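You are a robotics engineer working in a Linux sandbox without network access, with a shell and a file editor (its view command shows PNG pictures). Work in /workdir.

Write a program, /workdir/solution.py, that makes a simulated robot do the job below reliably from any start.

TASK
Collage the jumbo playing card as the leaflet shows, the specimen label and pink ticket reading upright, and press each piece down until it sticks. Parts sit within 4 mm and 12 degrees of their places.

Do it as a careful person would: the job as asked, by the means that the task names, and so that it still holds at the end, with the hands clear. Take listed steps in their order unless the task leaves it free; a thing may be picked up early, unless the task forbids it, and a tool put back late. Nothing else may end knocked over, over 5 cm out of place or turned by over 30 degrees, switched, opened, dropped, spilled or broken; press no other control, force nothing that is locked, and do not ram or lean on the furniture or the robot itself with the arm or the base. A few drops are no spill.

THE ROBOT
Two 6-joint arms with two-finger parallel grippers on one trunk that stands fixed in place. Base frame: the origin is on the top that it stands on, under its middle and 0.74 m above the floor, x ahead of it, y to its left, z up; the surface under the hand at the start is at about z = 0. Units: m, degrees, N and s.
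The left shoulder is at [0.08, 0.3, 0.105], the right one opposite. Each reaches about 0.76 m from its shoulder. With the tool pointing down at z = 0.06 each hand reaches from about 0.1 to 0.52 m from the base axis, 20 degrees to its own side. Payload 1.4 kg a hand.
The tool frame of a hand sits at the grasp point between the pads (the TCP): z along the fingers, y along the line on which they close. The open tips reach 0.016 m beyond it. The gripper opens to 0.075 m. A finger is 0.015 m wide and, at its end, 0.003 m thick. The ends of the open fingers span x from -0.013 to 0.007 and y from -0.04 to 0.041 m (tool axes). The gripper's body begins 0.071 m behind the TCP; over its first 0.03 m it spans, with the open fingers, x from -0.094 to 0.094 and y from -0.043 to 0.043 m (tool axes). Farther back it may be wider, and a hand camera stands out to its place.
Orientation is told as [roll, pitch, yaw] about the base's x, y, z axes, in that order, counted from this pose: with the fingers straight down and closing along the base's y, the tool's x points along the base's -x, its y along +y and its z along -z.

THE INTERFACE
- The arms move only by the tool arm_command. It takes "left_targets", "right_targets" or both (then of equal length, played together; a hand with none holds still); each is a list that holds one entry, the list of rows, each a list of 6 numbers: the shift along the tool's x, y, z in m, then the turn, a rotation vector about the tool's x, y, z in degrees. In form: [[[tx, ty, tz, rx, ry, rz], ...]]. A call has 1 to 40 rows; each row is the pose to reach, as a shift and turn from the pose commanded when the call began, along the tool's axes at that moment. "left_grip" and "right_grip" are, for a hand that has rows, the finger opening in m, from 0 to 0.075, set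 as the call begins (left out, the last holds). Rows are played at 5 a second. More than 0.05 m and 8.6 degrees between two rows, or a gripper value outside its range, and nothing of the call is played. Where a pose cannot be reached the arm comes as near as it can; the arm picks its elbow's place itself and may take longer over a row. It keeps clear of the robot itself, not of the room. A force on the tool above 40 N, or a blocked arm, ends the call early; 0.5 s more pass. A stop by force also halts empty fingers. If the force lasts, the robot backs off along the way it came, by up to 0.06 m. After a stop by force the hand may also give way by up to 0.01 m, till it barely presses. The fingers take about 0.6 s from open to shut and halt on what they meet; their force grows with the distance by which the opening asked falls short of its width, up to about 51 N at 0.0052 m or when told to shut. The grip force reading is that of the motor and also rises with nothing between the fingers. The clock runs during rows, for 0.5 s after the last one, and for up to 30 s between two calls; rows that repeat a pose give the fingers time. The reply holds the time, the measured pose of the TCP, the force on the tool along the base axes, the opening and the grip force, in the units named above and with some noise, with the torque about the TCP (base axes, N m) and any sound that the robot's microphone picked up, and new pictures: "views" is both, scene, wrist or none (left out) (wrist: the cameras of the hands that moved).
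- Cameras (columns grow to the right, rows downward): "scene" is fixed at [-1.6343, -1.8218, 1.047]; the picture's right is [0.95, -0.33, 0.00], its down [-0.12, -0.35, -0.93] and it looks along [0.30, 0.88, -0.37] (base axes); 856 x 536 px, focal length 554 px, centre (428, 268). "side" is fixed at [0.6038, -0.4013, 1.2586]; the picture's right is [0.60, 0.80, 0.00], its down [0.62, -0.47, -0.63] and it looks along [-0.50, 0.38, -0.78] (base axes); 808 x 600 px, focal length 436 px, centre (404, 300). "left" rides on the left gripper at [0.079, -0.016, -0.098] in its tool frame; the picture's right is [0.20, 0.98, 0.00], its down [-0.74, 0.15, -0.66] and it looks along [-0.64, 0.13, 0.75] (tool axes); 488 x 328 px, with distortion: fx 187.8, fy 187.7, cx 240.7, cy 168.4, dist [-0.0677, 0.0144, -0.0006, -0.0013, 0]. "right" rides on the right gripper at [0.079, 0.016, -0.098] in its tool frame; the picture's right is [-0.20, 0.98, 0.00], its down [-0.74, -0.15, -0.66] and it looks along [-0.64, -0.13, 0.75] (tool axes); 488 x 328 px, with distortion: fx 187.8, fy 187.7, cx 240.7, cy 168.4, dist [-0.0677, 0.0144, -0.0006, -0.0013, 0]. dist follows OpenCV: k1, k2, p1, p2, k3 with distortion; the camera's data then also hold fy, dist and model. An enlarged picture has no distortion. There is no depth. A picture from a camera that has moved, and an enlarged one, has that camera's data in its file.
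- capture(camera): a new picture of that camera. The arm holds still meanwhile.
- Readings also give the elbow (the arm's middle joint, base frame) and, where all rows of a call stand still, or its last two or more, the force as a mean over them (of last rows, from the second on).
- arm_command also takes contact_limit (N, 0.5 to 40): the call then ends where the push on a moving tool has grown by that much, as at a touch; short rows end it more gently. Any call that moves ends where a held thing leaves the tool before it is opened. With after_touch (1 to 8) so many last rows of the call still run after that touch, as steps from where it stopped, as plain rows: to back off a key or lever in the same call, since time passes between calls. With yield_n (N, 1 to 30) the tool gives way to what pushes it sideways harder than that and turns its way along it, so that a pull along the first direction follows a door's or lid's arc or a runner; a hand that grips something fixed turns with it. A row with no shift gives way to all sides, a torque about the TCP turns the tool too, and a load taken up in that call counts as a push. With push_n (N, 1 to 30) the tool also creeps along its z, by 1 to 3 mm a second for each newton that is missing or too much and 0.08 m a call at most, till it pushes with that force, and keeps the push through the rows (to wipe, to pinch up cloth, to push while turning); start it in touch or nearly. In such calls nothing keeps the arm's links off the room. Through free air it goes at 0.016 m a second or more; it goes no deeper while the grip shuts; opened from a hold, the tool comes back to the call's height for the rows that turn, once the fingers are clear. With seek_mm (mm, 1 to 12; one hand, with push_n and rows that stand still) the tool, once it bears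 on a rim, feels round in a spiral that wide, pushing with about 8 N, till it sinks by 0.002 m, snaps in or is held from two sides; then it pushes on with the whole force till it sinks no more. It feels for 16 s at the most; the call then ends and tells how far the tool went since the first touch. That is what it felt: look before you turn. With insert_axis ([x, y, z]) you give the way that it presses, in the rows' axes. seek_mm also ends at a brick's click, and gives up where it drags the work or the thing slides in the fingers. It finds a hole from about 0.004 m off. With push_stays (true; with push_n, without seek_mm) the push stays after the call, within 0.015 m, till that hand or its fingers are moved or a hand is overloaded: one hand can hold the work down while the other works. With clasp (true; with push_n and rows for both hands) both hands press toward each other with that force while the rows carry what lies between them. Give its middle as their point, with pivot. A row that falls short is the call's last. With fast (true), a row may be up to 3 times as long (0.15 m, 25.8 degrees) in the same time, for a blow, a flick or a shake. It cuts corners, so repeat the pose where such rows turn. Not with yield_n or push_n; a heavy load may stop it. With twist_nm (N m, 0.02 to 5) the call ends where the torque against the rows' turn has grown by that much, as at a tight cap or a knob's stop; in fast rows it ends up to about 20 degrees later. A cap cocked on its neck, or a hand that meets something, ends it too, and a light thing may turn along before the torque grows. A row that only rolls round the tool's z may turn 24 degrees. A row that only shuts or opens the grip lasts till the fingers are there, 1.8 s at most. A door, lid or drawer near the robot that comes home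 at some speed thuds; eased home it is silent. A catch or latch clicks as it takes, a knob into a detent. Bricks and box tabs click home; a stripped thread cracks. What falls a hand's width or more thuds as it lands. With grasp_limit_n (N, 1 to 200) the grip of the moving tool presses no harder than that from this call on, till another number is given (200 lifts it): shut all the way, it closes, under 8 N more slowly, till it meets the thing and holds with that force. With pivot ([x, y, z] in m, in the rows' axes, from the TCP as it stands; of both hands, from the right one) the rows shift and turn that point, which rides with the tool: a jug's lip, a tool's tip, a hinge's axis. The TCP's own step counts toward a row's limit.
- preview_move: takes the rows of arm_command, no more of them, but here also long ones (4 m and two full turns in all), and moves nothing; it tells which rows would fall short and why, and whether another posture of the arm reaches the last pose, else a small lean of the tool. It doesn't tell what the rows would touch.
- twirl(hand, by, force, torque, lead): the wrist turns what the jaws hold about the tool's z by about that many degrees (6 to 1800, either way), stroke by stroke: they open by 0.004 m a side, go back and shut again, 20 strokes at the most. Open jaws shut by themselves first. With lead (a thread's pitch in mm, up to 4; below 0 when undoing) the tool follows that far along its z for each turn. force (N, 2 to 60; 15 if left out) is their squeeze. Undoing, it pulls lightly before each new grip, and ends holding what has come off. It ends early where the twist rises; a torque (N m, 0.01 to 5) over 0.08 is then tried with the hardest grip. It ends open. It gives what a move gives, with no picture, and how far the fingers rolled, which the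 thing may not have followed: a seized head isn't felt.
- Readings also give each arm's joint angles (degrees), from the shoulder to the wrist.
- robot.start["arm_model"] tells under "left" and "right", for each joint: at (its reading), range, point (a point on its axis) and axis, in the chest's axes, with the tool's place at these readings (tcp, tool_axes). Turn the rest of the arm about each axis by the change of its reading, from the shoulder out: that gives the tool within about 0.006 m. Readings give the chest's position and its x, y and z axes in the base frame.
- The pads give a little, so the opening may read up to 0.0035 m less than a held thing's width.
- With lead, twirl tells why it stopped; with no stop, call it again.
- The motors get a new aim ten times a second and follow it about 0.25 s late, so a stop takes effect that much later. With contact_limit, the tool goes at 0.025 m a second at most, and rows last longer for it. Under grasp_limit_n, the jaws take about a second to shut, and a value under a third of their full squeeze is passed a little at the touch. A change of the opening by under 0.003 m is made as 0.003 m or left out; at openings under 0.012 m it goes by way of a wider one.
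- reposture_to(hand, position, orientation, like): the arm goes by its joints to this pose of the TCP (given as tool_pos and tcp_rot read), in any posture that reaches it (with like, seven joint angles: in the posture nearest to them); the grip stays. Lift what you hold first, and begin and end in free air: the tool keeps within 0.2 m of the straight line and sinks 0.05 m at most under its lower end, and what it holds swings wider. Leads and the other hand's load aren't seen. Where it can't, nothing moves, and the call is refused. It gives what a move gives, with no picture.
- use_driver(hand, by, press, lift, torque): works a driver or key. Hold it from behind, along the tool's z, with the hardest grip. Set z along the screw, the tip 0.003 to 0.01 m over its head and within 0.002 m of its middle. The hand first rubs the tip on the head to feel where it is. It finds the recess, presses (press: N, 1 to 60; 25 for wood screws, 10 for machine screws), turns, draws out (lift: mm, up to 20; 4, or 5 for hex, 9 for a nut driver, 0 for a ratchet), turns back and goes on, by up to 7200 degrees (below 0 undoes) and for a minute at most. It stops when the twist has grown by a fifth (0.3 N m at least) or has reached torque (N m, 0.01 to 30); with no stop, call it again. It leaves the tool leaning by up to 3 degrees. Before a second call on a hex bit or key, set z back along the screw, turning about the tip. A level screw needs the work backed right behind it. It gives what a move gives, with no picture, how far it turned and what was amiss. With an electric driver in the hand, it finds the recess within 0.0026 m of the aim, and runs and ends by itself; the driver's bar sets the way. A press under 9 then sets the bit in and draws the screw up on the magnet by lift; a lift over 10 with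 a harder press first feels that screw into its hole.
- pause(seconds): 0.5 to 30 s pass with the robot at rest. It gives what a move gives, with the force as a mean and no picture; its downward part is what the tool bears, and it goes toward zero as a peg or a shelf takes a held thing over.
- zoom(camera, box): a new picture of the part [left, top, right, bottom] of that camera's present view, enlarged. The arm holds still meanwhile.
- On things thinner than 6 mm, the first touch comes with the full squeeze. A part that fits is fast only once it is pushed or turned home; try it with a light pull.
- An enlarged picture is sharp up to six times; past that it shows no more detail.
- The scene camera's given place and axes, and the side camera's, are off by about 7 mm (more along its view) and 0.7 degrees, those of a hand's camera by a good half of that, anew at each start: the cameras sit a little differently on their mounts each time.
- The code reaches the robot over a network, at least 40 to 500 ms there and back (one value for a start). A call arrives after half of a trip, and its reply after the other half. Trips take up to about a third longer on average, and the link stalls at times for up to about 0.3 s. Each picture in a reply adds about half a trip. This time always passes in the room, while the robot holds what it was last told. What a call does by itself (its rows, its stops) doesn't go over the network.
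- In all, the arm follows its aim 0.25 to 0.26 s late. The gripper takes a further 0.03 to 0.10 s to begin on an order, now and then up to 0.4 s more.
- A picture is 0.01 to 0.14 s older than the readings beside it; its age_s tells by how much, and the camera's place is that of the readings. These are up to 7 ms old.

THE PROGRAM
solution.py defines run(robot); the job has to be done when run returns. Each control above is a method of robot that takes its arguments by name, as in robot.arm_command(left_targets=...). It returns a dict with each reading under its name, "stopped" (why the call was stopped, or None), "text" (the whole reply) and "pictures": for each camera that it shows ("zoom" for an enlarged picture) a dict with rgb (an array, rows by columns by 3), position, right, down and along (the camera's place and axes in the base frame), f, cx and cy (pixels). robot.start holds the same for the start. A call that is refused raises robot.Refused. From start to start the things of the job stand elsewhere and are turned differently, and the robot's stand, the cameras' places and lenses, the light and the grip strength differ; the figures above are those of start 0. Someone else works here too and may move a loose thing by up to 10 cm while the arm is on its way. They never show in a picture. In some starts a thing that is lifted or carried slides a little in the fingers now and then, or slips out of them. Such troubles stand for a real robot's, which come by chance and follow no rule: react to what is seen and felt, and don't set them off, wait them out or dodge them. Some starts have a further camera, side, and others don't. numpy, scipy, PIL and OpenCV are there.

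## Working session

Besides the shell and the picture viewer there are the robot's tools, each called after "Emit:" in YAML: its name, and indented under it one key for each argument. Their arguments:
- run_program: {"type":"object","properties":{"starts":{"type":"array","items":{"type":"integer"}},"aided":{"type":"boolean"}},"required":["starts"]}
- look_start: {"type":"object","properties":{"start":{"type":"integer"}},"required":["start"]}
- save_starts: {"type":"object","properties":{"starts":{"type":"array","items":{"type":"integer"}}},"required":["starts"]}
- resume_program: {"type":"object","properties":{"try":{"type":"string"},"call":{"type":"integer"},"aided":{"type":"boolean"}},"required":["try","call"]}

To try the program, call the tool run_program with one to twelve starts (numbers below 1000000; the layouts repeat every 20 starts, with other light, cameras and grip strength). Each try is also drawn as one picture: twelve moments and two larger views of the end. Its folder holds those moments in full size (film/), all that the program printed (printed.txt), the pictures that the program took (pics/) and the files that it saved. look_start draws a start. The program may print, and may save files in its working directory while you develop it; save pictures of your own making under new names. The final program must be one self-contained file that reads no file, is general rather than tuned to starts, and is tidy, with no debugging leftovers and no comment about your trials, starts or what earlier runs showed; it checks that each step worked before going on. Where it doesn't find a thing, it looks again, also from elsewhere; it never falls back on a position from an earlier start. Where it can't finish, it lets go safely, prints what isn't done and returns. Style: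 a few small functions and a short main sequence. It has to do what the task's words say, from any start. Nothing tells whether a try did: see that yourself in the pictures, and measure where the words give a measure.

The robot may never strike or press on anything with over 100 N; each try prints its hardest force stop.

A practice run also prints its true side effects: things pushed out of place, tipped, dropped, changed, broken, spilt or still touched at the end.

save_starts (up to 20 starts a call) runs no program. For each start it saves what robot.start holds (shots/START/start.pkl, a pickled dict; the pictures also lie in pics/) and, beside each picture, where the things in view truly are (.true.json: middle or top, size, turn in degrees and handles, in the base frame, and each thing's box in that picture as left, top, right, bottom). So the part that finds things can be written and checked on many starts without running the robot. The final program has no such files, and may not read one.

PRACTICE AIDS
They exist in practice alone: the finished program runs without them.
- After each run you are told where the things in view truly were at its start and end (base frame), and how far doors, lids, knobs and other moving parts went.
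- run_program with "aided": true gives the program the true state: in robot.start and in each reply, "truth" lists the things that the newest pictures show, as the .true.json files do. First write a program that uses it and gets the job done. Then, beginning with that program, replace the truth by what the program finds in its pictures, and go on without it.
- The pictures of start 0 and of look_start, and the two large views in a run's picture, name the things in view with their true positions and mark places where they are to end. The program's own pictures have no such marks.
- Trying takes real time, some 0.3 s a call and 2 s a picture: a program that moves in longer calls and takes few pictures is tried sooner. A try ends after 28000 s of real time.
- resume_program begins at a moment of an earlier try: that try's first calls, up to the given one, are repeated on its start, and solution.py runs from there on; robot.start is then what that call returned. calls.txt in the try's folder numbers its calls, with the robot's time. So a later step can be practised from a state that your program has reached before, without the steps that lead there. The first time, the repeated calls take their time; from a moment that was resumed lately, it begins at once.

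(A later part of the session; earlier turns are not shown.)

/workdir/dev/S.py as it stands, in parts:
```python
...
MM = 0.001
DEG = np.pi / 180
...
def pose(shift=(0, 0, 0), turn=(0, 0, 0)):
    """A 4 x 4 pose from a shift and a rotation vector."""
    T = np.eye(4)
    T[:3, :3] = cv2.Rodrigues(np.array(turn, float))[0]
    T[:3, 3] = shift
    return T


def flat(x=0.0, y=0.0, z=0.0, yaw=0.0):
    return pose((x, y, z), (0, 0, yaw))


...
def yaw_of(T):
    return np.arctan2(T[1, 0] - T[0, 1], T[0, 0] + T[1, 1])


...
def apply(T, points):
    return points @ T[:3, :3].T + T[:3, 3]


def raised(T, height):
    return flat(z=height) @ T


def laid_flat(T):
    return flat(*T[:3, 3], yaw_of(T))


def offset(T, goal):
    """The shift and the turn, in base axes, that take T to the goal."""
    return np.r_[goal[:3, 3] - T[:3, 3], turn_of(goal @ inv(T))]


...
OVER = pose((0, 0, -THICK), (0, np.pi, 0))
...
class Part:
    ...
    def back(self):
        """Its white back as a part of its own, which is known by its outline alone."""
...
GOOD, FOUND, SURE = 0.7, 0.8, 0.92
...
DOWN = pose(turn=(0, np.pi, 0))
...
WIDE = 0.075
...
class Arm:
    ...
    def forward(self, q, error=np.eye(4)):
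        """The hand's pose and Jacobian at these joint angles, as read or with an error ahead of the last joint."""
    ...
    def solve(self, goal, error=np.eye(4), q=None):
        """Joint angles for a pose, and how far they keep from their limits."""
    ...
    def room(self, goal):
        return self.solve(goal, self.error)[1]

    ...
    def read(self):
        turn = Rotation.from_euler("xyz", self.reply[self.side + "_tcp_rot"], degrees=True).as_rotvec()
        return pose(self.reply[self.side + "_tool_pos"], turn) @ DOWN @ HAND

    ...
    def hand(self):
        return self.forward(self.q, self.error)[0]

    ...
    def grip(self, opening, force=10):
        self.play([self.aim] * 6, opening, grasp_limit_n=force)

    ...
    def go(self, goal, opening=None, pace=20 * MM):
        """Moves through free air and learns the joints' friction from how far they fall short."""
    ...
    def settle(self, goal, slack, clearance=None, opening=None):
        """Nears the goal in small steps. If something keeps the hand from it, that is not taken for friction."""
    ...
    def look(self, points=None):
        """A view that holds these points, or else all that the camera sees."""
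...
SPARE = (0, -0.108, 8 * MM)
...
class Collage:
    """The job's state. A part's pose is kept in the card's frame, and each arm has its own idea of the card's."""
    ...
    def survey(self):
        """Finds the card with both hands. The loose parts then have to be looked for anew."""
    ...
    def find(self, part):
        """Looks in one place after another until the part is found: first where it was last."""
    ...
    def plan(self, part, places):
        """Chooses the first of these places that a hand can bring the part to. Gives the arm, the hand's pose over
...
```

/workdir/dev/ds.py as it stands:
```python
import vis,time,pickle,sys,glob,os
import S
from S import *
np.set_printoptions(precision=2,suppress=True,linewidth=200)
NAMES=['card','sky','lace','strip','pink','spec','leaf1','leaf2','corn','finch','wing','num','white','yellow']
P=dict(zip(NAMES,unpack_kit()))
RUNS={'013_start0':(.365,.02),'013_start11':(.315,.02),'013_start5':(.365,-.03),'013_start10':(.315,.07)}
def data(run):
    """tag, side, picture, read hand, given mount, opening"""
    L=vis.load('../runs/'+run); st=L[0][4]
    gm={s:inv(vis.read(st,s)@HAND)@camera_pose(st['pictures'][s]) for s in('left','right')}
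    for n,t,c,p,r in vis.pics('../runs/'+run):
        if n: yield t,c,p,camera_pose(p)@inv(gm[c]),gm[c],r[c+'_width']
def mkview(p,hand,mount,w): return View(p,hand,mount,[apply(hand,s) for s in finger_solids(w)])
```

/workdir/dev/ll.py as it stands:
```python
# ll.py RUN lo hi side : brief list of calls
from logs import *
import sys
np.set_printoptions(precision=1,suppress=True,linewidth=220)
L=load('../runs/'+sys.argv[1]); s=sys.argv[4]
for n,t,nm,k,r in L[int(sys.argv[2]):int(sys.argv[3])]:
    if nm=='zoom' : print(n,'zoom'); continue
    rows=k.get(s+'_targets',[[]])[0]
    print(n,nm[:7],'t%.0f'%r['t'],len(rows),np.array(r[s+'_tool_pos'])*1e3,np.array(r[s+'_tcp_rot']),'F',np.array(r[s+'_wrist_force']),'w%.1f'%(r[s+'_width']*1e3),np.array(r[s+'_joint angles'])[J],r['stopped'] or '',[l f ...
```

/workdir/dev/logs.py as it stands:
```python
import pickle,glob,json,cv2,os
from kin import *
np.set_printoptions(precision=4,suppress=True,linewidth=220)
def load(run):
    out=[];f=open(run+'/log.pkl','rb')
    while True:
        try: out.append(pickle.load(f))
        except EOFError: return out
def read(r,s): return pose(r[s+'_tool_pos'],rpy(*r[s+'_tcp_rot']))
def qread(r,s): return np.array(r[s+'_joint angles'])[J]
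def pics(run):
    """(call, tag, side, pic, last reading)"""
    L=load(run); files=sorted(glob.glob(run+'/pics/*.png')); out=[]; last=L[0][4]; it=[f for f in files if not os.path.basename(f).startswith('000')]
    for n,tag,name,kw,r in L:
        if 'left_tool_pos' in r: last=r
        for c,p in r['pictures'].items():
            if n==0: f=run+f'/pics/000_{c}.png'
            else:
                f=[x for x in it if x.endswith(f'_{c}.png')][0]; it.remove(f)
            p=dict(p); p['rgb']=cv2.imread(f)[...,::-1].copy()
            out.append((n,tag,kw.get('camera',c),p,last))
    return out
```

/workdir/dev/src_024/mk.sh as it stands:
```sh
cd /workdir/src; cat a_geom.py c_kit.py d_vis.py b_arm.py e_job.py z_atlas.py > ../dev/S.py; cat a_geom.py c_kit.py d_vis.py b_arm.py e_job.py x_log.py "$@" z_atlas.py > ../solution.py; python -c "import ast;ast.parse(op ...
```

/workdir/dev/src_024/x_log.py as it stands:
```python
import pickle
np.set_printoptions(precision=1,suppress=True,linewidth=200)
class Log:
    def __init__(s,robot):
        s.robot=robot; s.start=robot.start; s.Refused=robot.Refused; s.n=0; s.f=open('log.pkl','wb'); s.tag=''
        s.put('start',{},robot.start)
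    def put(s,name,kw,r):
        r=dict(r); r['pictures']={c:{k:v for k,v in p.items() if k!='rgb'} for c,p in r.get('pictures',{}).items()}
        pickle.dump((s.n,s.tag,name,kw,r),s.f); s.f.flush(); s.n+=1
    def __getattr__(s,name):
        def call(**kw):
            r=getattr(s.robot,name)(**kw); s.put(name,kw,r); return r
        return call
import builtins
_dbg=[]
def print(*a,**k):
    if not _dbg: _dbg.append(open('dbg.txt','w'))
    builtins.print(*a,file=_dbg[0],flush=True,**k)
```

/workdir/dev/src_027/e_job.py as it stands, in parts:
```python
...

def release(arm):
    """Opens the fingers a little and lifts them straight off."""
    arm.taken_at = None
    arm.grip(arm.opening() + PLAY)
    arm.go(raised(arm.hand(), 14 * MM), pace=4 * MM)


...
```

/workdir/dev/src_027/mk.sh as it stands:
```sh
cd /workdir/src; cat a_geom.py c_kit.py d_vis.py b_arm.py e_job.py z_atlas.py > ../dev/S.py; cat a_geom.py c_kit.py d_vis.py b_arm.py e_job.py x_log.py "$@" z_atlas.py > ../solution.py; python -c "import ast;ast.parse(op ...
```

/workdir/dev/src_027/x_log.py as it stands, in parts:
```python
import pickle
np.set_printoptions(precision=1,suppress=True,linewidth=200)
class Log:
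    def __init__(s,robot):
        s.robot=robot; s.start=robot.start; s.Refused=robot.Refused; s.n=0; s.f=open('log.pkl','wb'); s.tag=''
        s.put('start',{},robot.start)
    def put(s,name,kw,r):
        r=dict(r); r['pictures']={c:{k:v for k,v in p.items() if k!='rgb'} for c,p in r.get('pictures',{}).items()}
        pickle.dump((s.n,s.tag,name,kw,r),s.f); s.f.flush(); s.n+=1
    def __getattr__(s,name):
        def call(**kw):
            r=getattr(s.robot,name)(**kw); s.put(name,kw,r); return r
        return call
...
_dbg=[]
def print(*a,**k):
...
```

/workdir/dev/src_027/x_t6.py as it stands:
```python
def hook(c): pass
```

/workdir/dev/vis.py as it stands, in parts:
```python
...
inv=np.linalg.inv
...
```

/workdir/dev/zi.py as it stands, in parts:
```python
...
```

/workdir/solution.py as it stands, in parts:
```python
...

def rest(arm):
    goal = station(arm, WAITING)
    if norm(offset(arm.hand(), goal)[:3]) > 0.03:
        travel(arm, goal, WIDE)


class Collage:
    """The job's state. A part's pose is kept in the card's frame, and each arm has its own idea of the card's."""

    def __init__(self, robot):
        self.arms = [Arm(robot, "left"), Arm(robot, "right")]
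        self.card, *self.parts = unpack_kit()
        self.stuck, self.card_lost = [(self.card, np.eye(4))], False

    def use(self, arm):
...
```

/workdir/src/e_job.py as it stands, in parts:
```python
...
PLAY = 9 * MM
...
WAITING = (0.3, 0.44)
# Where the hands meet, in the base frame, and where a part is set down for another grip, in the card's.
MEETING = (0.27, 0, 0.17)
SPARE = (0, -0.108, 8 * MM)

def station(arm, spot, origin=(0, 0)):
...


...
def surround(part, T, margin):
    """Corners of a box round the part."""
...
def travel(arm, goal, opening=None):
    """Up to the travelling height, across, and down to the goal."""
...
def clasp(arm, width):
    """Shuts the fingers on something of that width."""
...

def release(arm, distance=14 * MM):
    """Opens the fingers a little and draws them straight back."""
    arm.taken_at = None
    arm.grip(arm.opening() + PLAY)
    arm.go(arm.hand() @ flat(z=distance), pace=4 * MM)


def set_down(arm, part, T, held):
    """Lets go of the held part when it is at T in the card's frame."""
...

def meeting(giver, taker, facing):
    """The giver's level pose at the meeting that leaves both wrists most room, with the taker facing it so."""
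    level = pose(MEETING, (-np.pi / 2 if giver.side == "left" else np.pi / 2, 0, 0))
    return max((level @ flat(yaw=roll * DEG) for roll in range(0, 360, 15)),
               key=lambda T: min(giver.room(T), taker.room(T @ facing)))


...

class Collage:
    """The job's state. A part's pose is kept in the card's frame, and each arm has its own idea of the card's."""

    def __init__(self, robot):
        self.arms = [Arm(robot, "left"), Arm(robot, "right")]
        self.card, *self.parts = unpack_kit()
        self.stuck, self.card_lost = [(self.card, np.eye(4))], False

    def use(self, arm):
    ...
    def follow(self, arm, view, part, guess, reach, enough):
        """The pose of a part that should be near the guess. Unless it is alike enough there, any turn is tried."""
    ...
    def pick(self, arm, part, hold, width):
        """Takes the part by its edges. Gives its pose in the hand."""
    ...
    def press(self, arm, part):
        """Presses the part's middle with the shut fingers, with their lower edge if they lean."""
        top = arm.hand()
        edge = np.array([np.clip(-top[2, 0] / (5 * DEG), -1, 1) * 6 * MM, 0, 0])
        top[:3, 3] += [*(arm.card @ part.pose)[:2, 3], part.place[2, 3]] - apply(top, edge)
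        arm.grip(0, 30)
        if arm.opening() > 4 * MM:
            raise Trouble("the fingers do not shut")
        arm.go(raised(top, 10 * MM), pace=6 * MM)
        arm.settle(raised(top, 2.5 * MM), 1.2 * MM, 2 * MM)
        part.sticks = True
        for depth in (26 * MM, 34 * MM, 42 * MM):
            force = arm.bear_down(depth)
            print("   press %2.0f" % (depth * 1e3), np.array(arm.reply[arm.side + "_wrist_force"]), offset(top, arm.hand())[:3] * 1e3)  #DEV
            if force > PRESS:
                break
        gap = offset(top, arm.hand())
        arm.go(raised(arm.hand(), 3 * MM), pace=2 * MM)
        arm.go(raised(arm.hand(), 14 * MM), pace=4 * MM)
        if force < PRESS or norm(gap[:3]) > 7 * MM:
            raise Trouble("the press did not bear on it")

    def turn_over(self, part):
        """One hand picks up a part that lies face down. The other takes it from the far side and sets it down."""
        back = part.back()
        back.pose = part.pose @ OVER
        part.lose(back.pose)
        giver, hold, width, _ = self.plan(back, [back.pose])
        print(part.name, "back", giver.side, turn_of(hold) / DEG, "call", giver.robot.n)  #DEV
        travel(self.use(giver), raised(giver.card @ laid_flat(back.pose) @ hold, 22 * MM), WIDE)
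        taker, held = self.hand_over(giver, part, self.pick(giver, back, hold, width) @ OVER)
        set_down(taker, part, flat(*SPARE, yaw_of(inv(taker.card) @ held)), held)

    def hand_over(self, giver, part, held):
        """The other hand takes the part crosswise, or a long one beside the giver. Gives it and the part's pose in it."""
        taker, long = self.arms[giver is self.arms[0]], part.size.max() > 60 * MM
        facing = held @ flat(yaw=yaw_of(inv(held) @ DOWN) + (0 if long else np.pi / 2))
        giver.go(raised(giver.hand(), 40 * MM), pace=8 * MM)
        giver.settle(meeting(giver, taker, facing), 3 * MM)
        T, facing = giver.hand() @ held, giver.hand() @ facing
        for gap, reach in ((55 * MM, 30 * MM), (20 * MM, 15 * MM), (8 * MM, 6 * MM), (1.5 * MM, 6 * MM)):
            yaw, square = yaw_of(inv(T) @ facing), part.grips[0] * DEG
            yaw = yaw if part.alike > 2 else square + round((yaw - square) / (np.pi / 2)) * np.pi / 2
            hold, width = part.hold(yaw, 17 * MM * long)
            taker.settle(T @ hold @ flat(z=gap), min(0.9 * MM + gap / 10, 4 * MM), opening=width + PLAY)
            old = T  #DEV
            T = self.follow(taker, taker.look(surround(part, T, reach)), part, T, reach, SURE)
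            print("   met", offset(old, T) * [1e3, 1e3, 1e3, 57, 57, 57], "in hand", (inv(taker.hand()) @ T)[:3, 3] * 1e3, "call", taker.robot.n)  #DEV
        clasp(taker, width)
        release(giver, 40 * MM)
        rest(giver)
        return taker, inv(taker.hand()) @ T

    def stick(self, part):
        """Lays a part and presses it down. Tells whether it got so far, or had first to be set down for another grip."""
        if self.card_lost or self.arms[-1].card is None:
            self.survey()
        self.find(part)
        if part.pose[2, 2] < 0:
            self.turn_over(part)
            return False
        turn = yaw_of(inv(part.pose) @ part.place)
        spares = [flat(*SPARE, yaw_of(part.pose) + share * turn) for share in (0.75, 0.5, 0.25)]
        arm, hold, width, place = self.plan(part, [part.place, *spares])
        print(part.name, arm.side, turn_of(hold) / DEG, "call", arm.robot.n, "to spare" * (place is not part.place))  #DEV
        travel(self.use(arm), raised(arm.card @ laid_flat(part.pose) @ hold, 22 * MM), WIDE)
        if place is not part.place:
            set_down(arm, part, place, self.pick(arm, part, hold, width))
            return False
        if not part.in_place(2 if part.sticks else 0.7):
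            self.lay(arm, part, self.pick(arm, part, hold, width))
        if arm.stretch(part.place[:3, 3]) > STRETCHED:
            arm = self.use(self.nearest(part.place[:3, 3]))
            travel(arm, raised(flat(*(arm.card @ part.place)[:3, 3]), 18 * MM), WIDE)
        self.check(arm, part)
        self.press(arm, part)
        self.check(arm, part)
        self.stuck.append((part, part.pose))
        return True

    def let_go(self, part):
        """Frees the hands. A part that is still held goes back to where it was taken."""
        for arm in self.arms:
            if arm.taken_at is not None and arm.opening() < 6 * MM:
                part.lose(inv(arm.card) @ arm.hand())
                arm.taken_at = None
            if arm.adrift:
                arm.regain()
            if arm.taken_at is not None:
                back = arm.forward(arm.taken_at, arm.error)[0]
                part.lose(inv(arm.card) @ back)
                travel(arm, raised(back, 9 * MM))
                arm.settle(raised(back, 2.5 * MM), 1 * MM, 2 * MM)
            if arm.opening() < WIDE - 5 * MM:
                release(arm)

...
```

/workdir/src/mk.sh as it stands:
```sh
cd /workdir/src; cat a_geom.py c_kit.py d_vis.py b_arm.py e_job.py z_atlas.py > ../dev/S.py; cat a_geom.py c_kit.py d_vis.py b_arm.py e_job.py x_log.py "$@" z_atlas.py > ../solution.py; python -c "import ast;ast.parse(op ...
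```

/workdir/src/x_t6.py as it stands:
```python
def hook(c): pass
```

```bash
cd /workdir/dev; cat > mt.py <<'E'
from ds import *
L=vis.load('../runs/022_start23')
class F: start=L[0][4]
c=Collage(F); g,t=c.arms
held=flat(z=3.6*MM,yaw=0.3)@OVER
for x,y,z in itertools.product((.23,.27,.31),(0.02,.05),(.15,.2)):
  out=[]
  for long in (0,1):
    facing=held@flat(yaw=yaw_of(inv(held)@DOWN)+(0 if long else np.pi/2))
    level=pose((x,y,z),(-np.pi/2,0,0)); best=(-9,)
    for roll in range(0,360,15):
        M=level@flat(yaw=roll*DEG); r=g.room(M)
        if r<0 or t.room(M@facing)<0: continue
        r2=min(t.room(M@facing@pose((0,0,gap),d*DEG)) for gap in (0,.055) for d in np.r_[np.eye(3),-np.eye(3)]*6)
        best=max(best,(min(r,r2)/DEG,r/DEG,r2/DEG,roll))
    out.append(np.array(best).round())
  print(x,y,z,out)
E
python mt.py
```

```text
0.23 0.02 0.15 [array([  2.,   2.,   4., 210.]), array([-8.,  9., -8., 15.])]
0.23 0.02 0.2 [array([ 13.,  13.,  13., 225.]), array([ 1., 13.,  1., 15.])]
0.23 0.05 0.15 [array([  2.,   2.,   3., 225.]), array([-5.,  9., -5., 15.])]
0.23 0.05 0.2 [array([ 14.,  14.,  15., 240.]), array([ 4., 13.,  4., 15.])]
0.27 0.02 0.15 [array([ -0.,   8.,  -0., 210.]), array([-9])]
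0.27 0.02 0.2 [array([ 10.,  16.,  10., 210.]), array([ 6., 13.,  6., 15.])]
0.27 0.05 0.15 [array([  5.,   6.,   5., 210.]), array([-8., 11., -8., 15.])]
0.27 0.05 0.2 [array([ 16.,  16.,  16., 225.]), array([ 9., 11.,  9., 15.])]
0.31 0.02 0.15 [array([ -1.,  15.,  -1., 210.]), array([-9])]
0.31 0.02 0.2 [array([  8.,  20.,   8., 210.]), array([ 8., 13.,  8., 15.])]
0.31 0.05 0.15 [array([  5.,  13.,   5., 210.]), array([-8.,  9., -8., 15.])]
0.31 0.05 0.2 [array([ 13.,  13.,  13., 210.]), array([ 9.,  9., 13., 15.])]
```

```bash
cd /workdir/src; cat > ../dev/ed.py <<'E'
def sub(a,b,f='e_job.py'):
    s=open(f).read(); assert s.count(a)==1,(f,a,s.count(a)); open(f,'w').write(s.replace(a,b))
def between(a,b,new,f='e_job.py'):
    s=open(f).read(); i=s.index(a); j=s.index(b,i); open(f,'w').write(s[:i]+new+s[j:])
E
PYTHONPATH=../dev python - <<'E'
from ed import *
sub('''# Where the hands meet, in the base frame, and where a part is set down for another grip, in the card's.
MEETING = (0.27, 0, 0.17)
''','''# Where a hand holds out a part to the other, and where in the card's frame a part is set down for another grip.
MEETINGS = {side: pose((0.29, way * 0.05, 0.2), (-way * 90 * DEG, 0, 0)) @ flat(yaw=(-way * 90 - 45) * DEG)
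            for side, way in (("left", 1), ("right", -1))}
''')
between('def meeting(','class Collage','')
sub('''def release(arm, distance=14 * MM):
    """Opens the fingers a little and draws them straight back."""''','''def release(arm):
    """Opens the fingers a little and lifts them straight off."""''')
sub('arm.go(arm.hand() @ flat(z=distance), pace=4 * MM)','arm.go(raised(arm.hand(), 14 * MM), pace=4 * MM)')
between('    def hand_over(','    def stick(','''    def hand_over(self, giver, taker, part, held):
        """The taker grips the part crosswise, or a long one beside the giver. Gives the part's pose in its hand."""
        long, square = part.size.max() > 60 * MM, part.grips[0] * DEG
        giver.go(raised(giver.hand(), 40 * MM), pace=8 * MM)
        giver.settle(MEETINGS[giver.side], 3 * MM)
        T, facing = giver.hand() @ held, giver.hand() @ DOWN @ flat(yaw=(180 if long else 90) * DEG)
        try:
            for gap, reach in ((55 * MM, 30 * MM), (20 * MM, 15 * MM), (8 * MM, 6 * MM), (1.5 * MM, 6 * MM)):
                yaw = yaw_of(inv(T) @ facing)
                yaw = yaw if part.alike > 2 else square + round((yaw - square) / (90 * DEG)) * 90 * DEG
                hold, width = part.hold(yaw, -20 * MM * long)
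                taker.settle(T @ hold @ flat(z=gap), 0.8 * MM + gap / 15, opening=width + PLAY)
                old = T  #DEV
                T = self.follow(taker, taker.look(surround(part, T, reach)), part, T, reach, SURE)
                print("   met", offset(old, T) * [1e3, 1e3, 1e3, 57, 57, 57], "in hand", (inv(taker.hand()) @ T)[:3, 3] * 1e3, "call", taker.robot.n)  #DEV
            held = inv(taker.hand()) @ T
            clasp(taker, width)
            giver.taken_at = None
            giver.grip(WIDE)
        finally:
            if giver.taken_at is not None:
                taker.grip(WIDE)
            taker.go(taker.hand() @ flat(z=55 * MM), pace=5 * MM)
        return held

''')
sub('''        taker, held = self.hand_over(giver, part, self.pick(giver, back, hold, width) @ OVER)
        set_down(taker, part,''','''        taker = self.arms[giver is self.arms[0]]
        held = self.hand_over(giver, taker, part, self.pick(giver, back, hold, width) @ OVER)
        set_down(self.use(taker), part,''')
sub('''                travel(arm, raised(back, 9 * MM))''','''                travel(self.use(arm), raised(back, 9 * MM))''')
E
sh mk.sh x_t6.py; cd ../dev; cat > mt.py <<'E'
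from ds import *
L=vis.load('../runs/022_start23')
class F: start=L[0][4]
c=Collage(F)
pts=np.array([(0,0,0),(0,.04,0),(0,-.04,0),(.094,.043,.087),(.094,-.043,.087),(-.094,.03,.1),(-.094,-.03,.1)])
for g,t in (c.arms,c.arms[::-1]):
  M=MEETINGS[g.side]; w=1 if g.side=='left' else -1
  for long in (0,1):
    Fc=M@DOWN@flat(yaw=(180 if long else 90)*DEG)@flat(-.02*long,0,.055); qg,rg=g.solve(M,g.error); qt,rt=t.solve(Fc,t.error)
    print(g.side,long,(qg/DEG).round(),(qt/DEG).round(),round(rg/DEG),round(rt/DEG),round(min(t.room(Fc@pose((0,0,gap),d*DEG)) for gap in (0,-.055) for d in np.r_[np.eye(3),-np.eye(3)]*6)/DEG))
    for a,q,s in ((g,qg,-w),(t,qt,w)):
      for goal in (flat(0.21,0,0.03),flat(0.4,0.2*(1 if a.side=='left' else -1),0.03,1),station(a,WAITING)):
        q1=a.solve(goal,a.error)[0]; X=np.array([apply(a.forward(x,a.error)[0],pts) for x in np.linspace(q,q1,30)])
        print('   low %.0f'%(X[...,2].min()*1e3),'dq %.0f'%(abs(q-q1).max()/DEG),'fwd %.0f'%((X[:15,:,1]*s).max()*1e3-(X[0,:,1]*s).max()*1e3),end='')
      print()
E
python mt.py
```

```text
left 0 [ 16. -25. 156. -41.  16. -45.] [ 22.  -6. 142. -47.  22.  45.] 14 20 15
   low 27 dq 104 fwd 84   low 29 dq 112 fwd 1   low 72 dq 115 fwd 0
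   low 22 dq 110 fwd 98   low 20 dq 113 fwd 17   low 60 dq 121 fwd 0
left 1 [ 16. -25. 156. -41.  16. -45.] [ 26. -14. 153. -49.  26. -45.] 14 22 15
   low 27 dq 104 fwd 84   low 29 dq 112 fwd 1   low 72 dq 115 fwd 0
   low 18 dq 112 fwd 66   low 22 dq 115 fwd 2   low 63 dq 123 fwd 0
right 0 [ 13.  -9. 145. -46.  13.  45.] [ 27. -20. 153. -43.  27. -45.] 11 22 16
   low 24 dq 110 fwd 121   low 21 dq 112 fwd 26   low 62 dq 120 fwd 0
   low 24 dq 106 fwd 62   low 26 dq 112 fwd 0   low 70 dq 117 fwd 0
right 1 [ 13.  -9. 145. -46.  13.  45.] [ 23.  -6. 147. -51.  23.  45.] 11 21 13
   low 24 dq 110 fwd 121   low 21 dq 112 fwd 26   low 62 dq 120 fwd 0
   low 20 dq 114 fwd 96   low 22 dq 115 fwd 9   low 55 dq 125 fwd 0
```

```bash
cd /workdir/src; cat > x_t9.py <<'E'
FLIP=None
def hook(c):
    old=c.add; rng=np.random.default_rng(int(abs(c.arms[0].robot.start['left_tool_pos'][0])*1e5))
    def add(part):
        if FLIP is None or part.name in FLIP:
            try:
                if c.arms[-1].card is None: c.survey()
                c.find(part); g,hold,width,_=c.plan(part,[part.pose]); t=c.arms[g is c.arms[0]]
                print('HOOK flip',part.name,g.side,'call',g.robot.n)
                travel(c.use(g),raised(g.card@laid_flat(part.pose)@hold,22*MM),WIDE)
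                held=c.hand_over(g,t,part.back(),c.pick(g,part,hold,width)@OVER)
                T=flat(SPARE[0]+rng.uniform(-.04,.04),SPARE[1],SPARE[2],yaw_of(inv(t.card)@held)+rng.uniform(-1,1))
                set_down(c.use(t),part,T,held); part.tried=[]
                print('HOOK flipped',part.name,T[:3,3]*1e3,'call',g.robot.n)
            except Trouble as e: print('HOOK TROUBLE',e,'call',c.arms[0].robot.n)
        return old(part)
    c.add=add
E
sh mk.sh x_t9.py
```

```text
(no output)
```

Emit:
run_program:
  starts: [0]

```text
start 0: the program crashed; ended at 0 s after 0 calls; force stops 0; side effects: none; picture: runs/035_start0/film.png
truly, at the start (base frame, m): sky panel middle [0.435, 0.16, 0.02], turned -90.0 degrees; blue script strip middle [0.435, 0.25, 0.02], turned -90.0 degrees; lace border middle [0.265, 0.185, 0.02], turned -90.0 degrees; specimen label middle [0.33, 0.16, 0.02], turned -90.0 degrees; pink ticket middle [0.33, 0.24, 0.02], turned -90.0 degrees; finch cutout middle [0.45, -0.104, 0.02], turned -90.0 degrees; large cornflower middle [0.45, -0.185, 0.02], turned -90.0 degrees; leaf cutout middle [0.265, -0.175, 0.02], turned -90.0 degrees; bird number label middle [0.29, 0.3, 0.02], turned 0.0 degrees; wing cutout middle [0.36, -0.105, 0.02], turned -70.0 degrees; small white flower middle [0.36, -0.175, 0.02], turned -90.0 degrees; yellow flower center middle [0.36, -0.24, 0.02], turned -90.0 degrees; king of clubs card middle [0.365, 0.02, 0.011], turned -90.0 degrees; collage project board middle [0.365, 0.02, 0.009], turned -90.0 degrees; collage leaflet middle [0.629, 0.03, 0.133], turned -90.0 degrees
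truly, at the end (base frame, m): sky panel middle [0.435, 0.16, 0.02], turned -90.0 degrees; blue script strip middle [0.435, 0.25, 0.02], turned -90.0 degrees; lace border middle [0.265, 0.185, 0.02], turned -90.0 degrees; specimen label middle [0.33, 0.16, 0.02], turned -90.0 degrees; pink ticket middle [0.33, 0.24, 0.02], turned -90.0 degrees; finch cutout middle [0.45, -0.104, 0.02], turned -90.0 degrees; large cornflower middle [0.45, -0.185, 0.02], turned -90.0 degrees; leaf cutout middle [0.265, -0.175, 0.02], turned -90.0 degrees; bird number label middle [0.29, 0.3, 0.02], turned 0.0 degrees; wing cutout middle [0.36, -0.105, 0.02], turned -70.0 degrees; small white flower middle [0.36, -0.175, 0.02], turned -90.0 degrees; yellow flower center middle [0.36, -0.24, 0.02], turned -90.0 degrees; king of clubs card middle [0.365, 0.02, 0.011], turned -90.0 degrees; collage project board middle [0.365, 0.02, 0.009], turned -90.0 degrees; collage leaflet middle [0.629, 0.03, 0.133], turned -90.0 degrees
Traceback (most recent call last):
  File "solution.py", line 1032, in run
    if not collage.add(part):
           ~~~~~~~~~~~^^^^^^
  File "solution.py", line 1062, in add
    if c.arms[-1].card is None: c.survey()
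                                ~~~~~~~~^^
  File "solution.py", line 729, in survey
    self.find_card(arm, origin)
    ~~~~~~~~~~~~~~^^^^^^^^^^^^^
  File "solution.py", line 712, in find_card
    self.use(arm)
    ~~~~~~~~^^^^^
  File "solution.py", line 687, in use
    rest(other)
    ^^^^
NameError: name 'rest' is not defined
```

```bash
cd /workdir/src; PYTHONPATH=../dev python - <<'E'
from ed import *
sub('class Collage:','''def rest(arm):
    goal = station(arm, WAITING)
    if norm(offset(arm.hand(), goal)[:3]) > 0.03:
        travel(arm, goal, WIDE)


class Collage:''')
E
cat > ../dev/names.py <<'E'
import ast,sys,builtins,symtable
src=open(sys.argv[1]).read(); top=symtable.symtable(src,'s','exec'); known={s.get_name() for s in top.get_symbols() if s.is_assigned() or s.is_imported() or s.is_namespace()}|set(dir(builtins)); used=set()
def walk(t):
    for s in t.get_symbols():
        if s.is_referenced() and (s.is_global() or t is top):
            used.add(s.get_name())
            if s.get_name() not in known: print('UNDEFINED',s.get_name(),t.get_name())
    for c in t.get_children(): walk(c)
walk(top)
un=known-used-set(dir(builtins))-{'run'}
if un: print('unused',un)
E
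echo 'python ../dev/names.py ../solution.py' >> mk.sh; sh mk.sh x_t9.py
```

```text
(no output)
```

Emit:
run_program:
  starts: [0]

```text
start 0: the program ran to its end; ended at 1934 s after 930 calls; force stops 0; side effects: none; picture: runs/036_start0/film.png
truly, at the start (base frame, m): sky panel middle [0.435, 0.16, 0.02], turned -90.0 degrees; blue script strip middle [0.435, 0.25, 0.02], turned -90.0 degrees; lace border middle [0.265, 0.185, 0.02], turned -90.0 degrees; specimen label middle [0.33, 0.16, 0.02], turned -90.0 degrees; pink ticket middle [0.33, 0.24, 0.02], turned -90.0 degrees; finch cutout middle [0.45, -0.104, 0.02], turned -90.0 degrees; large cornflower middle [0.45, -0.185, 0.02], turned -90.0 degrees; leaf cutout middle [0.265, -0.175, 0.02], turned -90.0 degrees; bird number label middle [0.29, 0.3, 0.02], turned 0.0 degrees; wing cutout middle [0.36, -0.105, 0.02], turned -70.0 degrees; small white flower middle [0.36, -0.175, 0.02], turned -90.0 degrees; yellow flower center middle [0.36, -0.24, 0.02], turned -90.0 degrees; king of clubs card middle [0.365, 0.02, 0.011], turned -90.0 degrees; collage project board middle [0.365, 0.02, 0.009], turned -90.0 degrees; collage leaflet middle [0.629, 0.03, 0.133], turned -90.0 degrees
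truly, at the end (base frame, m): sky panel middle [0.378, 0.012, 0.014], turned -90.0 degrees; blue script strip middle [0.37, 0.053, 0.014], turned -90.0 degrees; lace border middle [0.31, 0.022, 0.014], turned -90.0 degrees; specimen label middle [0.325, 0.043, 0.014], turned -90.0 degrees; pink ticket middle [0.325, 0.009, 0.014], turned -90.0 degrees; finch cutout middle [0.402, 0.012, 0.018], turned -90.0 degrees; large cornflower middle [0.366, 0.012, 0.018], turned -90.0 degrees; leaf cutout middle [0.342, 0.026, 0.018], turned -98.0 degrees; leaf cutout middle [0.342, -0.001, 0.018], turned -82.0 degrees; bird number label middle [0.381, 0.052, 0.018], turned 0.0 degrees; wing cutout middle [0.4, 0.011, 0.022], turned -50.0 degrees; small white flower middle [0.367, 0.012, 0.022], turned -90.0 degrees; yellow flower center middle [0.365, 0.013, 0.026], turned -91.0 degrees; king of clubs card middle [0.364, 0.02, 0.011], turned -90.0 degrees; collage project board middle [0.365, 0.02, 0.009], turned -90.0 degrees
```

```bash
cd /workdir; grep -E "HOOK|TROUBLE|CUT| back |met|grip|^All|^Not|spare" runs/036_start0/dbg.txt | cut -c1-150 | head -150
```

```text
HOOK flip sky panel left call 22
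   grip 55.4 56.00000000000001 12.7
   again 0.24 0.31   like 0.31HOOK TROUBLE it is not where it should be call 35
   grip 55.599999999999994 56.00000000000001 9.6
HOOK flip lace border left call 81
   grip 11.700000000000001 12.00000000000001 10.6
   again 0.72 0.89   like 0.89   met [  13.6   30.9  -11.4   17.1 -174.3    0.6] in hand [  2.1  -0.4 -82.4] call 96
   again 0.74 0.77   like 0.77   met [-3.6 -4.8  0.4  0.5  0.5 -6.6] in hand [ 23.4   3.8 -11.9] call 99
   again 0.73 0.72   like 0.73   met [ 1.3  4.6 -0.4 -0.  -0.2 -0. ] in hand [17.1 -1.4 -7.6] call 103
   again 0.65 0.62   like 0.65HOOK TROUBLE it is not where it should be call 108
   grip 11.700000000000001 12.0 10.6
HOOK flip script strip left call 145
   grip 14.6 15.000000000000004 11.4
   again 0.70 0.88   like 0.88   met [  12.5   33.    -9.8   13.2 -174.6   -5.9] in hand [  4.5  -2.9 -83.8] call 157
   again 0.74 0.75   like 0.74   met [-0.4 -5.5  0.7  3.2 -0.1  1.1] in hand [20.4  0.6 -8.9] call 160
   again 0.64 0.72   like 0.72   met [   0.2    3.4    2.7   18.1 -176.2  -20.6] in hand [21.9 -3.8 -7.1] call 164
   again 0.74 0.73   like 0.74   met [ 0.5 -0.3 -0.5  0.  -1.3 -0.2] in hand [20.9 -1.5  3.1] call 173
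   grip 23.400000000000002 15.000000000000004 12.2
HOOK TROUBLE the grip missed call 176
   grip 14.6 15.000000000000004 11.3
HOOK flip pink ticket left call 224
   grip 25.5 26.000000000000004 8.9
   again 0.65 0.64   like 0.65HOOK TROUBLE it is not where it should be call 239
   grip 12.5 13.000000000000002 13.8
HOOK flip specimen label left call 288
   grip 33.5 34.0 7.2
   again 0.62 0.56   like 0.62HOOK TROUBLE it is not where it should be call 303
   grip 12.5 13.000000000000002 13.3
HOOK flip leaf right call 358
   grip 10.9 12.0 19.4
   again 0.42 0.38   like 0.42HOOK TROUBLE it is not where it should be call 375
   grip 10.9 12.0 20.2
HOOK flip leaf right call 422
   grip 11.2 12.0 11.5
   again 0.44 0.39   like 0.44HOOK TROUBLE it is not where it should be call 442
   grip 11.2 12.0 12.2
HOOK flip cornflower right call 491
   grip 32.2 33.0 7.6
   again 0.33 0.35   like 0.33HOOK TROUBLE it is not where it should be call 506
   grip 32.0 33.0 9.0
HOOK flip finch right call 555
   grip 38.199999999999996 39.36133798430477 12.9
   again 0.87 0.87   like 0.87   met [-14.4 -36.4  12.6  -0.3  -7.9  -5.8] in hand [ 20.1  -2.6 -86.5] call 569
   again 0.63 0.63   like 0.63HOOK TROUBLE it is not where it should be call 576
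   grip 38.199999999999996 39.36133798430477 8.1
HOOK flip wing right call 620
   grip 11.2 12.0 8.7
   again 0.83 0.78   like 0.83   met [-13.6 -24.2   9.9   2.   -7.    4.3] in hand [ 19.3  -1.8 -76.8] call 637
   again 0.75 0.76   like 0.75   met [-0.6 -2.   0.3 -1.2  1.   1.6] in hand [  3.6   2.4 -18.4] call 640
   again 0.66 0.67   like 0.66HOOK TROUBLE it is not where it should be call 648
   grip 10.9 12.0 19.2
HOOK flip number label left call 699
   grip 12.200000000000001 12.0 10.9
   again 0.64 0.54   like 0.64HOOK TROUBLE it is not where it should be call 716
   grip 12.200000000000001 12.0 10.5
HOOK flip white flower right call 793
   grip 22.599999999999998 23.0 8.8
   again 0.33 0.33   like 0.33HOOK TROUBLE it is not where it should be call 810
   grip 22.599999999999998 22.999999999999996 8.2
HOOK flip yellow centre right call 853
   grip 12.0 13.000000000000002 16.7
   again 0.86 0.86   like 0.86   met [-14.6 -34.   12.   -0.1  -1.4   6.9] in hand [ 21.5   0.6 -85.5] call 864
   again 0.84 0.84   like 0.84   met [ 1.3 -0.3  0.  -0.4 -5.5  1.7] in hand [ -1.1   1.8 -16.4] call 867
   again 0.78 0.79   like 0.78   met [ 2.2 -4.9  2.9 -4.5  9.4  3.2] in hand [  8.5   8.9 -10.3] call 876
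   again 0.29 0.26   like 0.29HOOK TROUBLE it is not where it should be call 887
   grip 12.200000000000001 13.000000000000002 6.2
All pieces are in their places and pressed down.
```

```bash
cd /workdir/dev; python zi.py 036_start0:34,95,107,172,238,374,505,647,886
```

```text
(no output)
```

View /tmp/a.png

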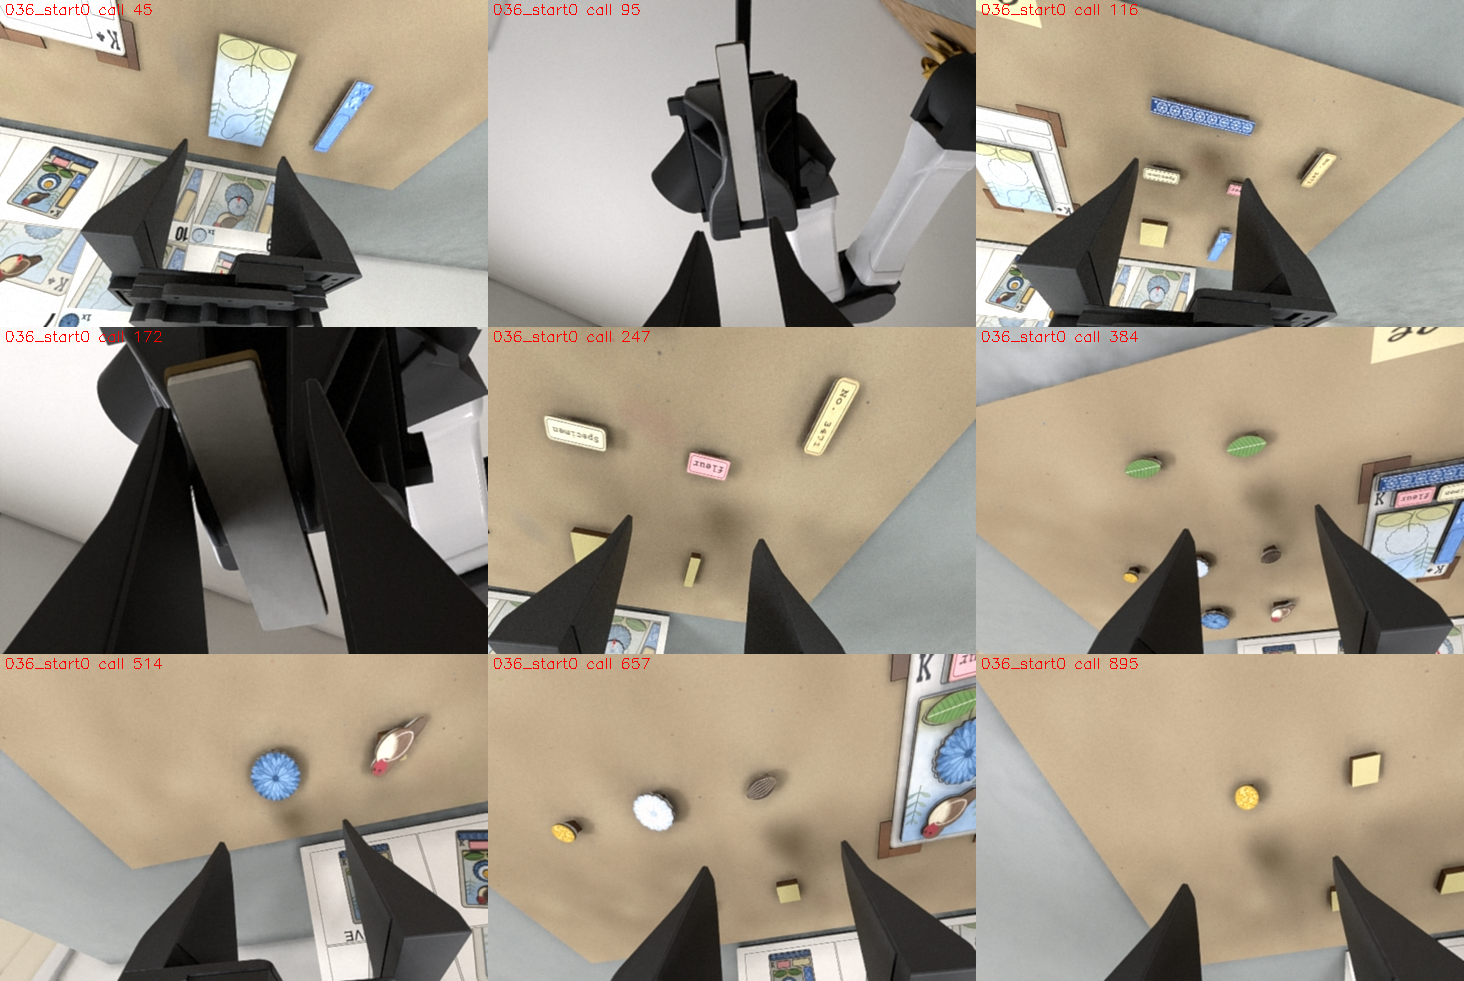

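```bash
cd /workdir/dev; python zi.py 036_start0:31,235,371,502,636,644,863,872,882; python ll.py 036_start0 860 888 left | cut -c1-150
```

```text
860 arm_com t1789 0 [300.3 440.8 118. ] [-2.9 -0.1  0.3] F [0.  0.4 0.3] w74.6 [-27.8  11.1  94.1  76.1  87.4 -27.5]  ["right joints allow a turn abou
861 arm_com t1797 0 [300.3 440.8 118. ] [-2.9 -0.1  0.3] F [-0.4  0.4 -0.3] w74.6 [-27.8  11.   94.1  76.2  87.4 -27.5]  ["right joints allow a turn a
862 arm_com t1805 36 [292.6  26.2 200.6] [ 87.6 -44.9 179.3] F [-1.6  0.7  0.6] w23.9 [ 27.3 -18.7 149.2 -36.5  24.9 -48.7]  ["left joints allow a tur
863 zoom
864 arm_com t1812 15 [273.1 -44.8 206.8] [  86.9  -45.8 -174.3] F [ 0.2 -0.3 -0.8] w23.9 [ 46.5 -15.2 145.2 -37.2  50.  -46. ]  ["left joints allow a 
865 arm_com t1813 4 [272.4 -43.9 214.5] [  88.1  -44.5 -174.9] F [ 0.5  1.4 -1. ] w23.9 [ 46.7 -16.3 145.2 -37.2  50.6 -46.5]  ["left joints allow a t
866 zoom
867 arm_com t1817 5 [277.2 -54.6 204.4] [  87.6  -46.  -172.2] F [ 0.   1.9 -1.4] w23.7 [ 48.8 -13.  144.9 -39.8  54.9 -45.2]  ["left joints allow a t
868 arm_com t1818 4 [275.9 -54.6 205.1] [  87.6  -46.  -172.2] F [-1.8  4.1 -0.1] w23.7 [ 49.  -13.3 144.9 -39.5  55.1 -45.2]  ["left joints allow a t
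869 arm_com t1820 4 [276.1 -54.6 205.3] [  87.6  -45.8 -172.2] F [-0.7  2.3 -0.4] w23.7 [ 49.  -13.3 144.9 -39.5  55.1 -45.3]  ["left joints allow a t
870 arm_com t1821 4 [276.4 -54.3 205.6] [  87.6  -45.7 -172.2] F [-0.1  2.9 -1.6] w23.7 [ 49.  -13.4 144.9 -39.5  55.1 -45.4]  ["left joints allow a t
871 arm_com t1823 4 [276.  -54.5 205.6] [  87.6  -45.8 -172.2] F [-1.9  3.9 -0.8] w23.7 [ 49.  -13.4 144.8 -39.5  55.1 -45.4]  ["left joints allow a t
872 arm_com t1824 4 [275.7 -54.7 205.9] [  87.6  -45.7 -172.3] F [-1.7  2.9 -1. ] w23.7 [ 49.1 -13.4 144.8 -39.4  55.1 -45.4]  ["left joints allow a t
873 arm_com t1826 4 [275.7 -54.8 206. ] [  87.6  -45.7 -172.3] F [-0.4  3.2 -0.4] w23.7 [ 49.1 -13.4 144.8 -39.4  55.1 -45.4]  ["left joints allow a t
874 arm_com t1827 4 [275.6 -54.7 206.1] [  87.7  -45.7 -172.3] F [-1.3  3.1 -0.5] w23.7 [ 49.1 -13.4 144.8 -39.4  55.1 -45.4]  ["left joints allow a t
875 zoom
876 arm_com t1832 6 [283.2 -60.4 203.5] [  90.6  -46.3 -169.3] F [-1.   7.7 -0.6] w23.7 [ 51.6 -11.  146.  -45.4  62.7 -43.5]  ["left joints allow a t
877 arm_com t1834 5 [284.5 -60.7 204.2] [  91.   -45.8 -169.3] F [-1.7  7.3  0. ] w20.8 [ 51.6 -10.8 146.  -46.   63.  -43.8]  ["left joints allow a t
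878 arm_com t1835 5 [284.4 -60.8 204.3] [  91.   -46.  -169.3] F [-1.3  8.4 -0.3] w20.8 [ 51.6 -10.8 146.  -46.   63.1 -43.7]  ["left joints allow a t
879 arm_com t1837 5 [284.4 -60.9 204.4] [  91.   -46.  -169.2] F [-1.   7.  -0.1] w20.8 [ 51.7 -10.8 146.  -46.   63.2 -43.7]  ["left joints allow a t
880 arm_com t1839 5 [284.5 -60.9 204.5] [  91.1  -46.  -169.1] F [-1.1  7.7 -2.6] w20.8 [ 51.7 -10.8 146.  -45.9  63.4 -43.7]  ["left joints allow a t
881 arm_com t1840 5 [284.5 -61.  204.6] [  91.1  -45.9 -169.1] F [-1.   7.6 -1.7] w20.8 [ 51.7 -10.8 146.  -46.   63.4 -43.7]  ["left joints allow a t
882 arm_com t1842 5 [284.5 -61.5 205. ] [  91.1  -45.9 -168.8] F [-2.9  8.  -0.8] w20.8 [ 52.  -10.8 145.9 -45.9  64.  -43.7]  ["left joints allow a t
883 arm_com t1843 5 [284.5 -61.6 205.1] [  91.1  -46.  -168.8] F [-1.6  9.9 -0.8] w20.8 [ 52.  -10.9 145.9 -45.9  64.  -43.7]  ["left joints allow a t
884 zoom
885 arm_com t1848 6 [275.2 -67.8 210.9] [  92.5  -45.9 -172.4] F [-1.2  2.5 -0.1] w74.9 [ 52.8 -10.8 145.5 -46.6  62.2 -43.2]  ["left joints allow a t
886 arm_com t1852 14 [263.5 -14.2 212. ] [  93.4  -45.8 -173. ] F [-1.6  0.3  0.2] w74.9 [ 46.5 -23.9 154.4 -43.3  55.9 -42.6]  ["left joints allow a 
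887 arm_com t1859 32 [298.  439.8 117. ] [-2.7  0.1  0. ] F [-1.2 -0.7 -0.9] w74.9 [-27.6  10.5  95.   75.8  87.6 -27.6]  ["left joints allow a turn a
```

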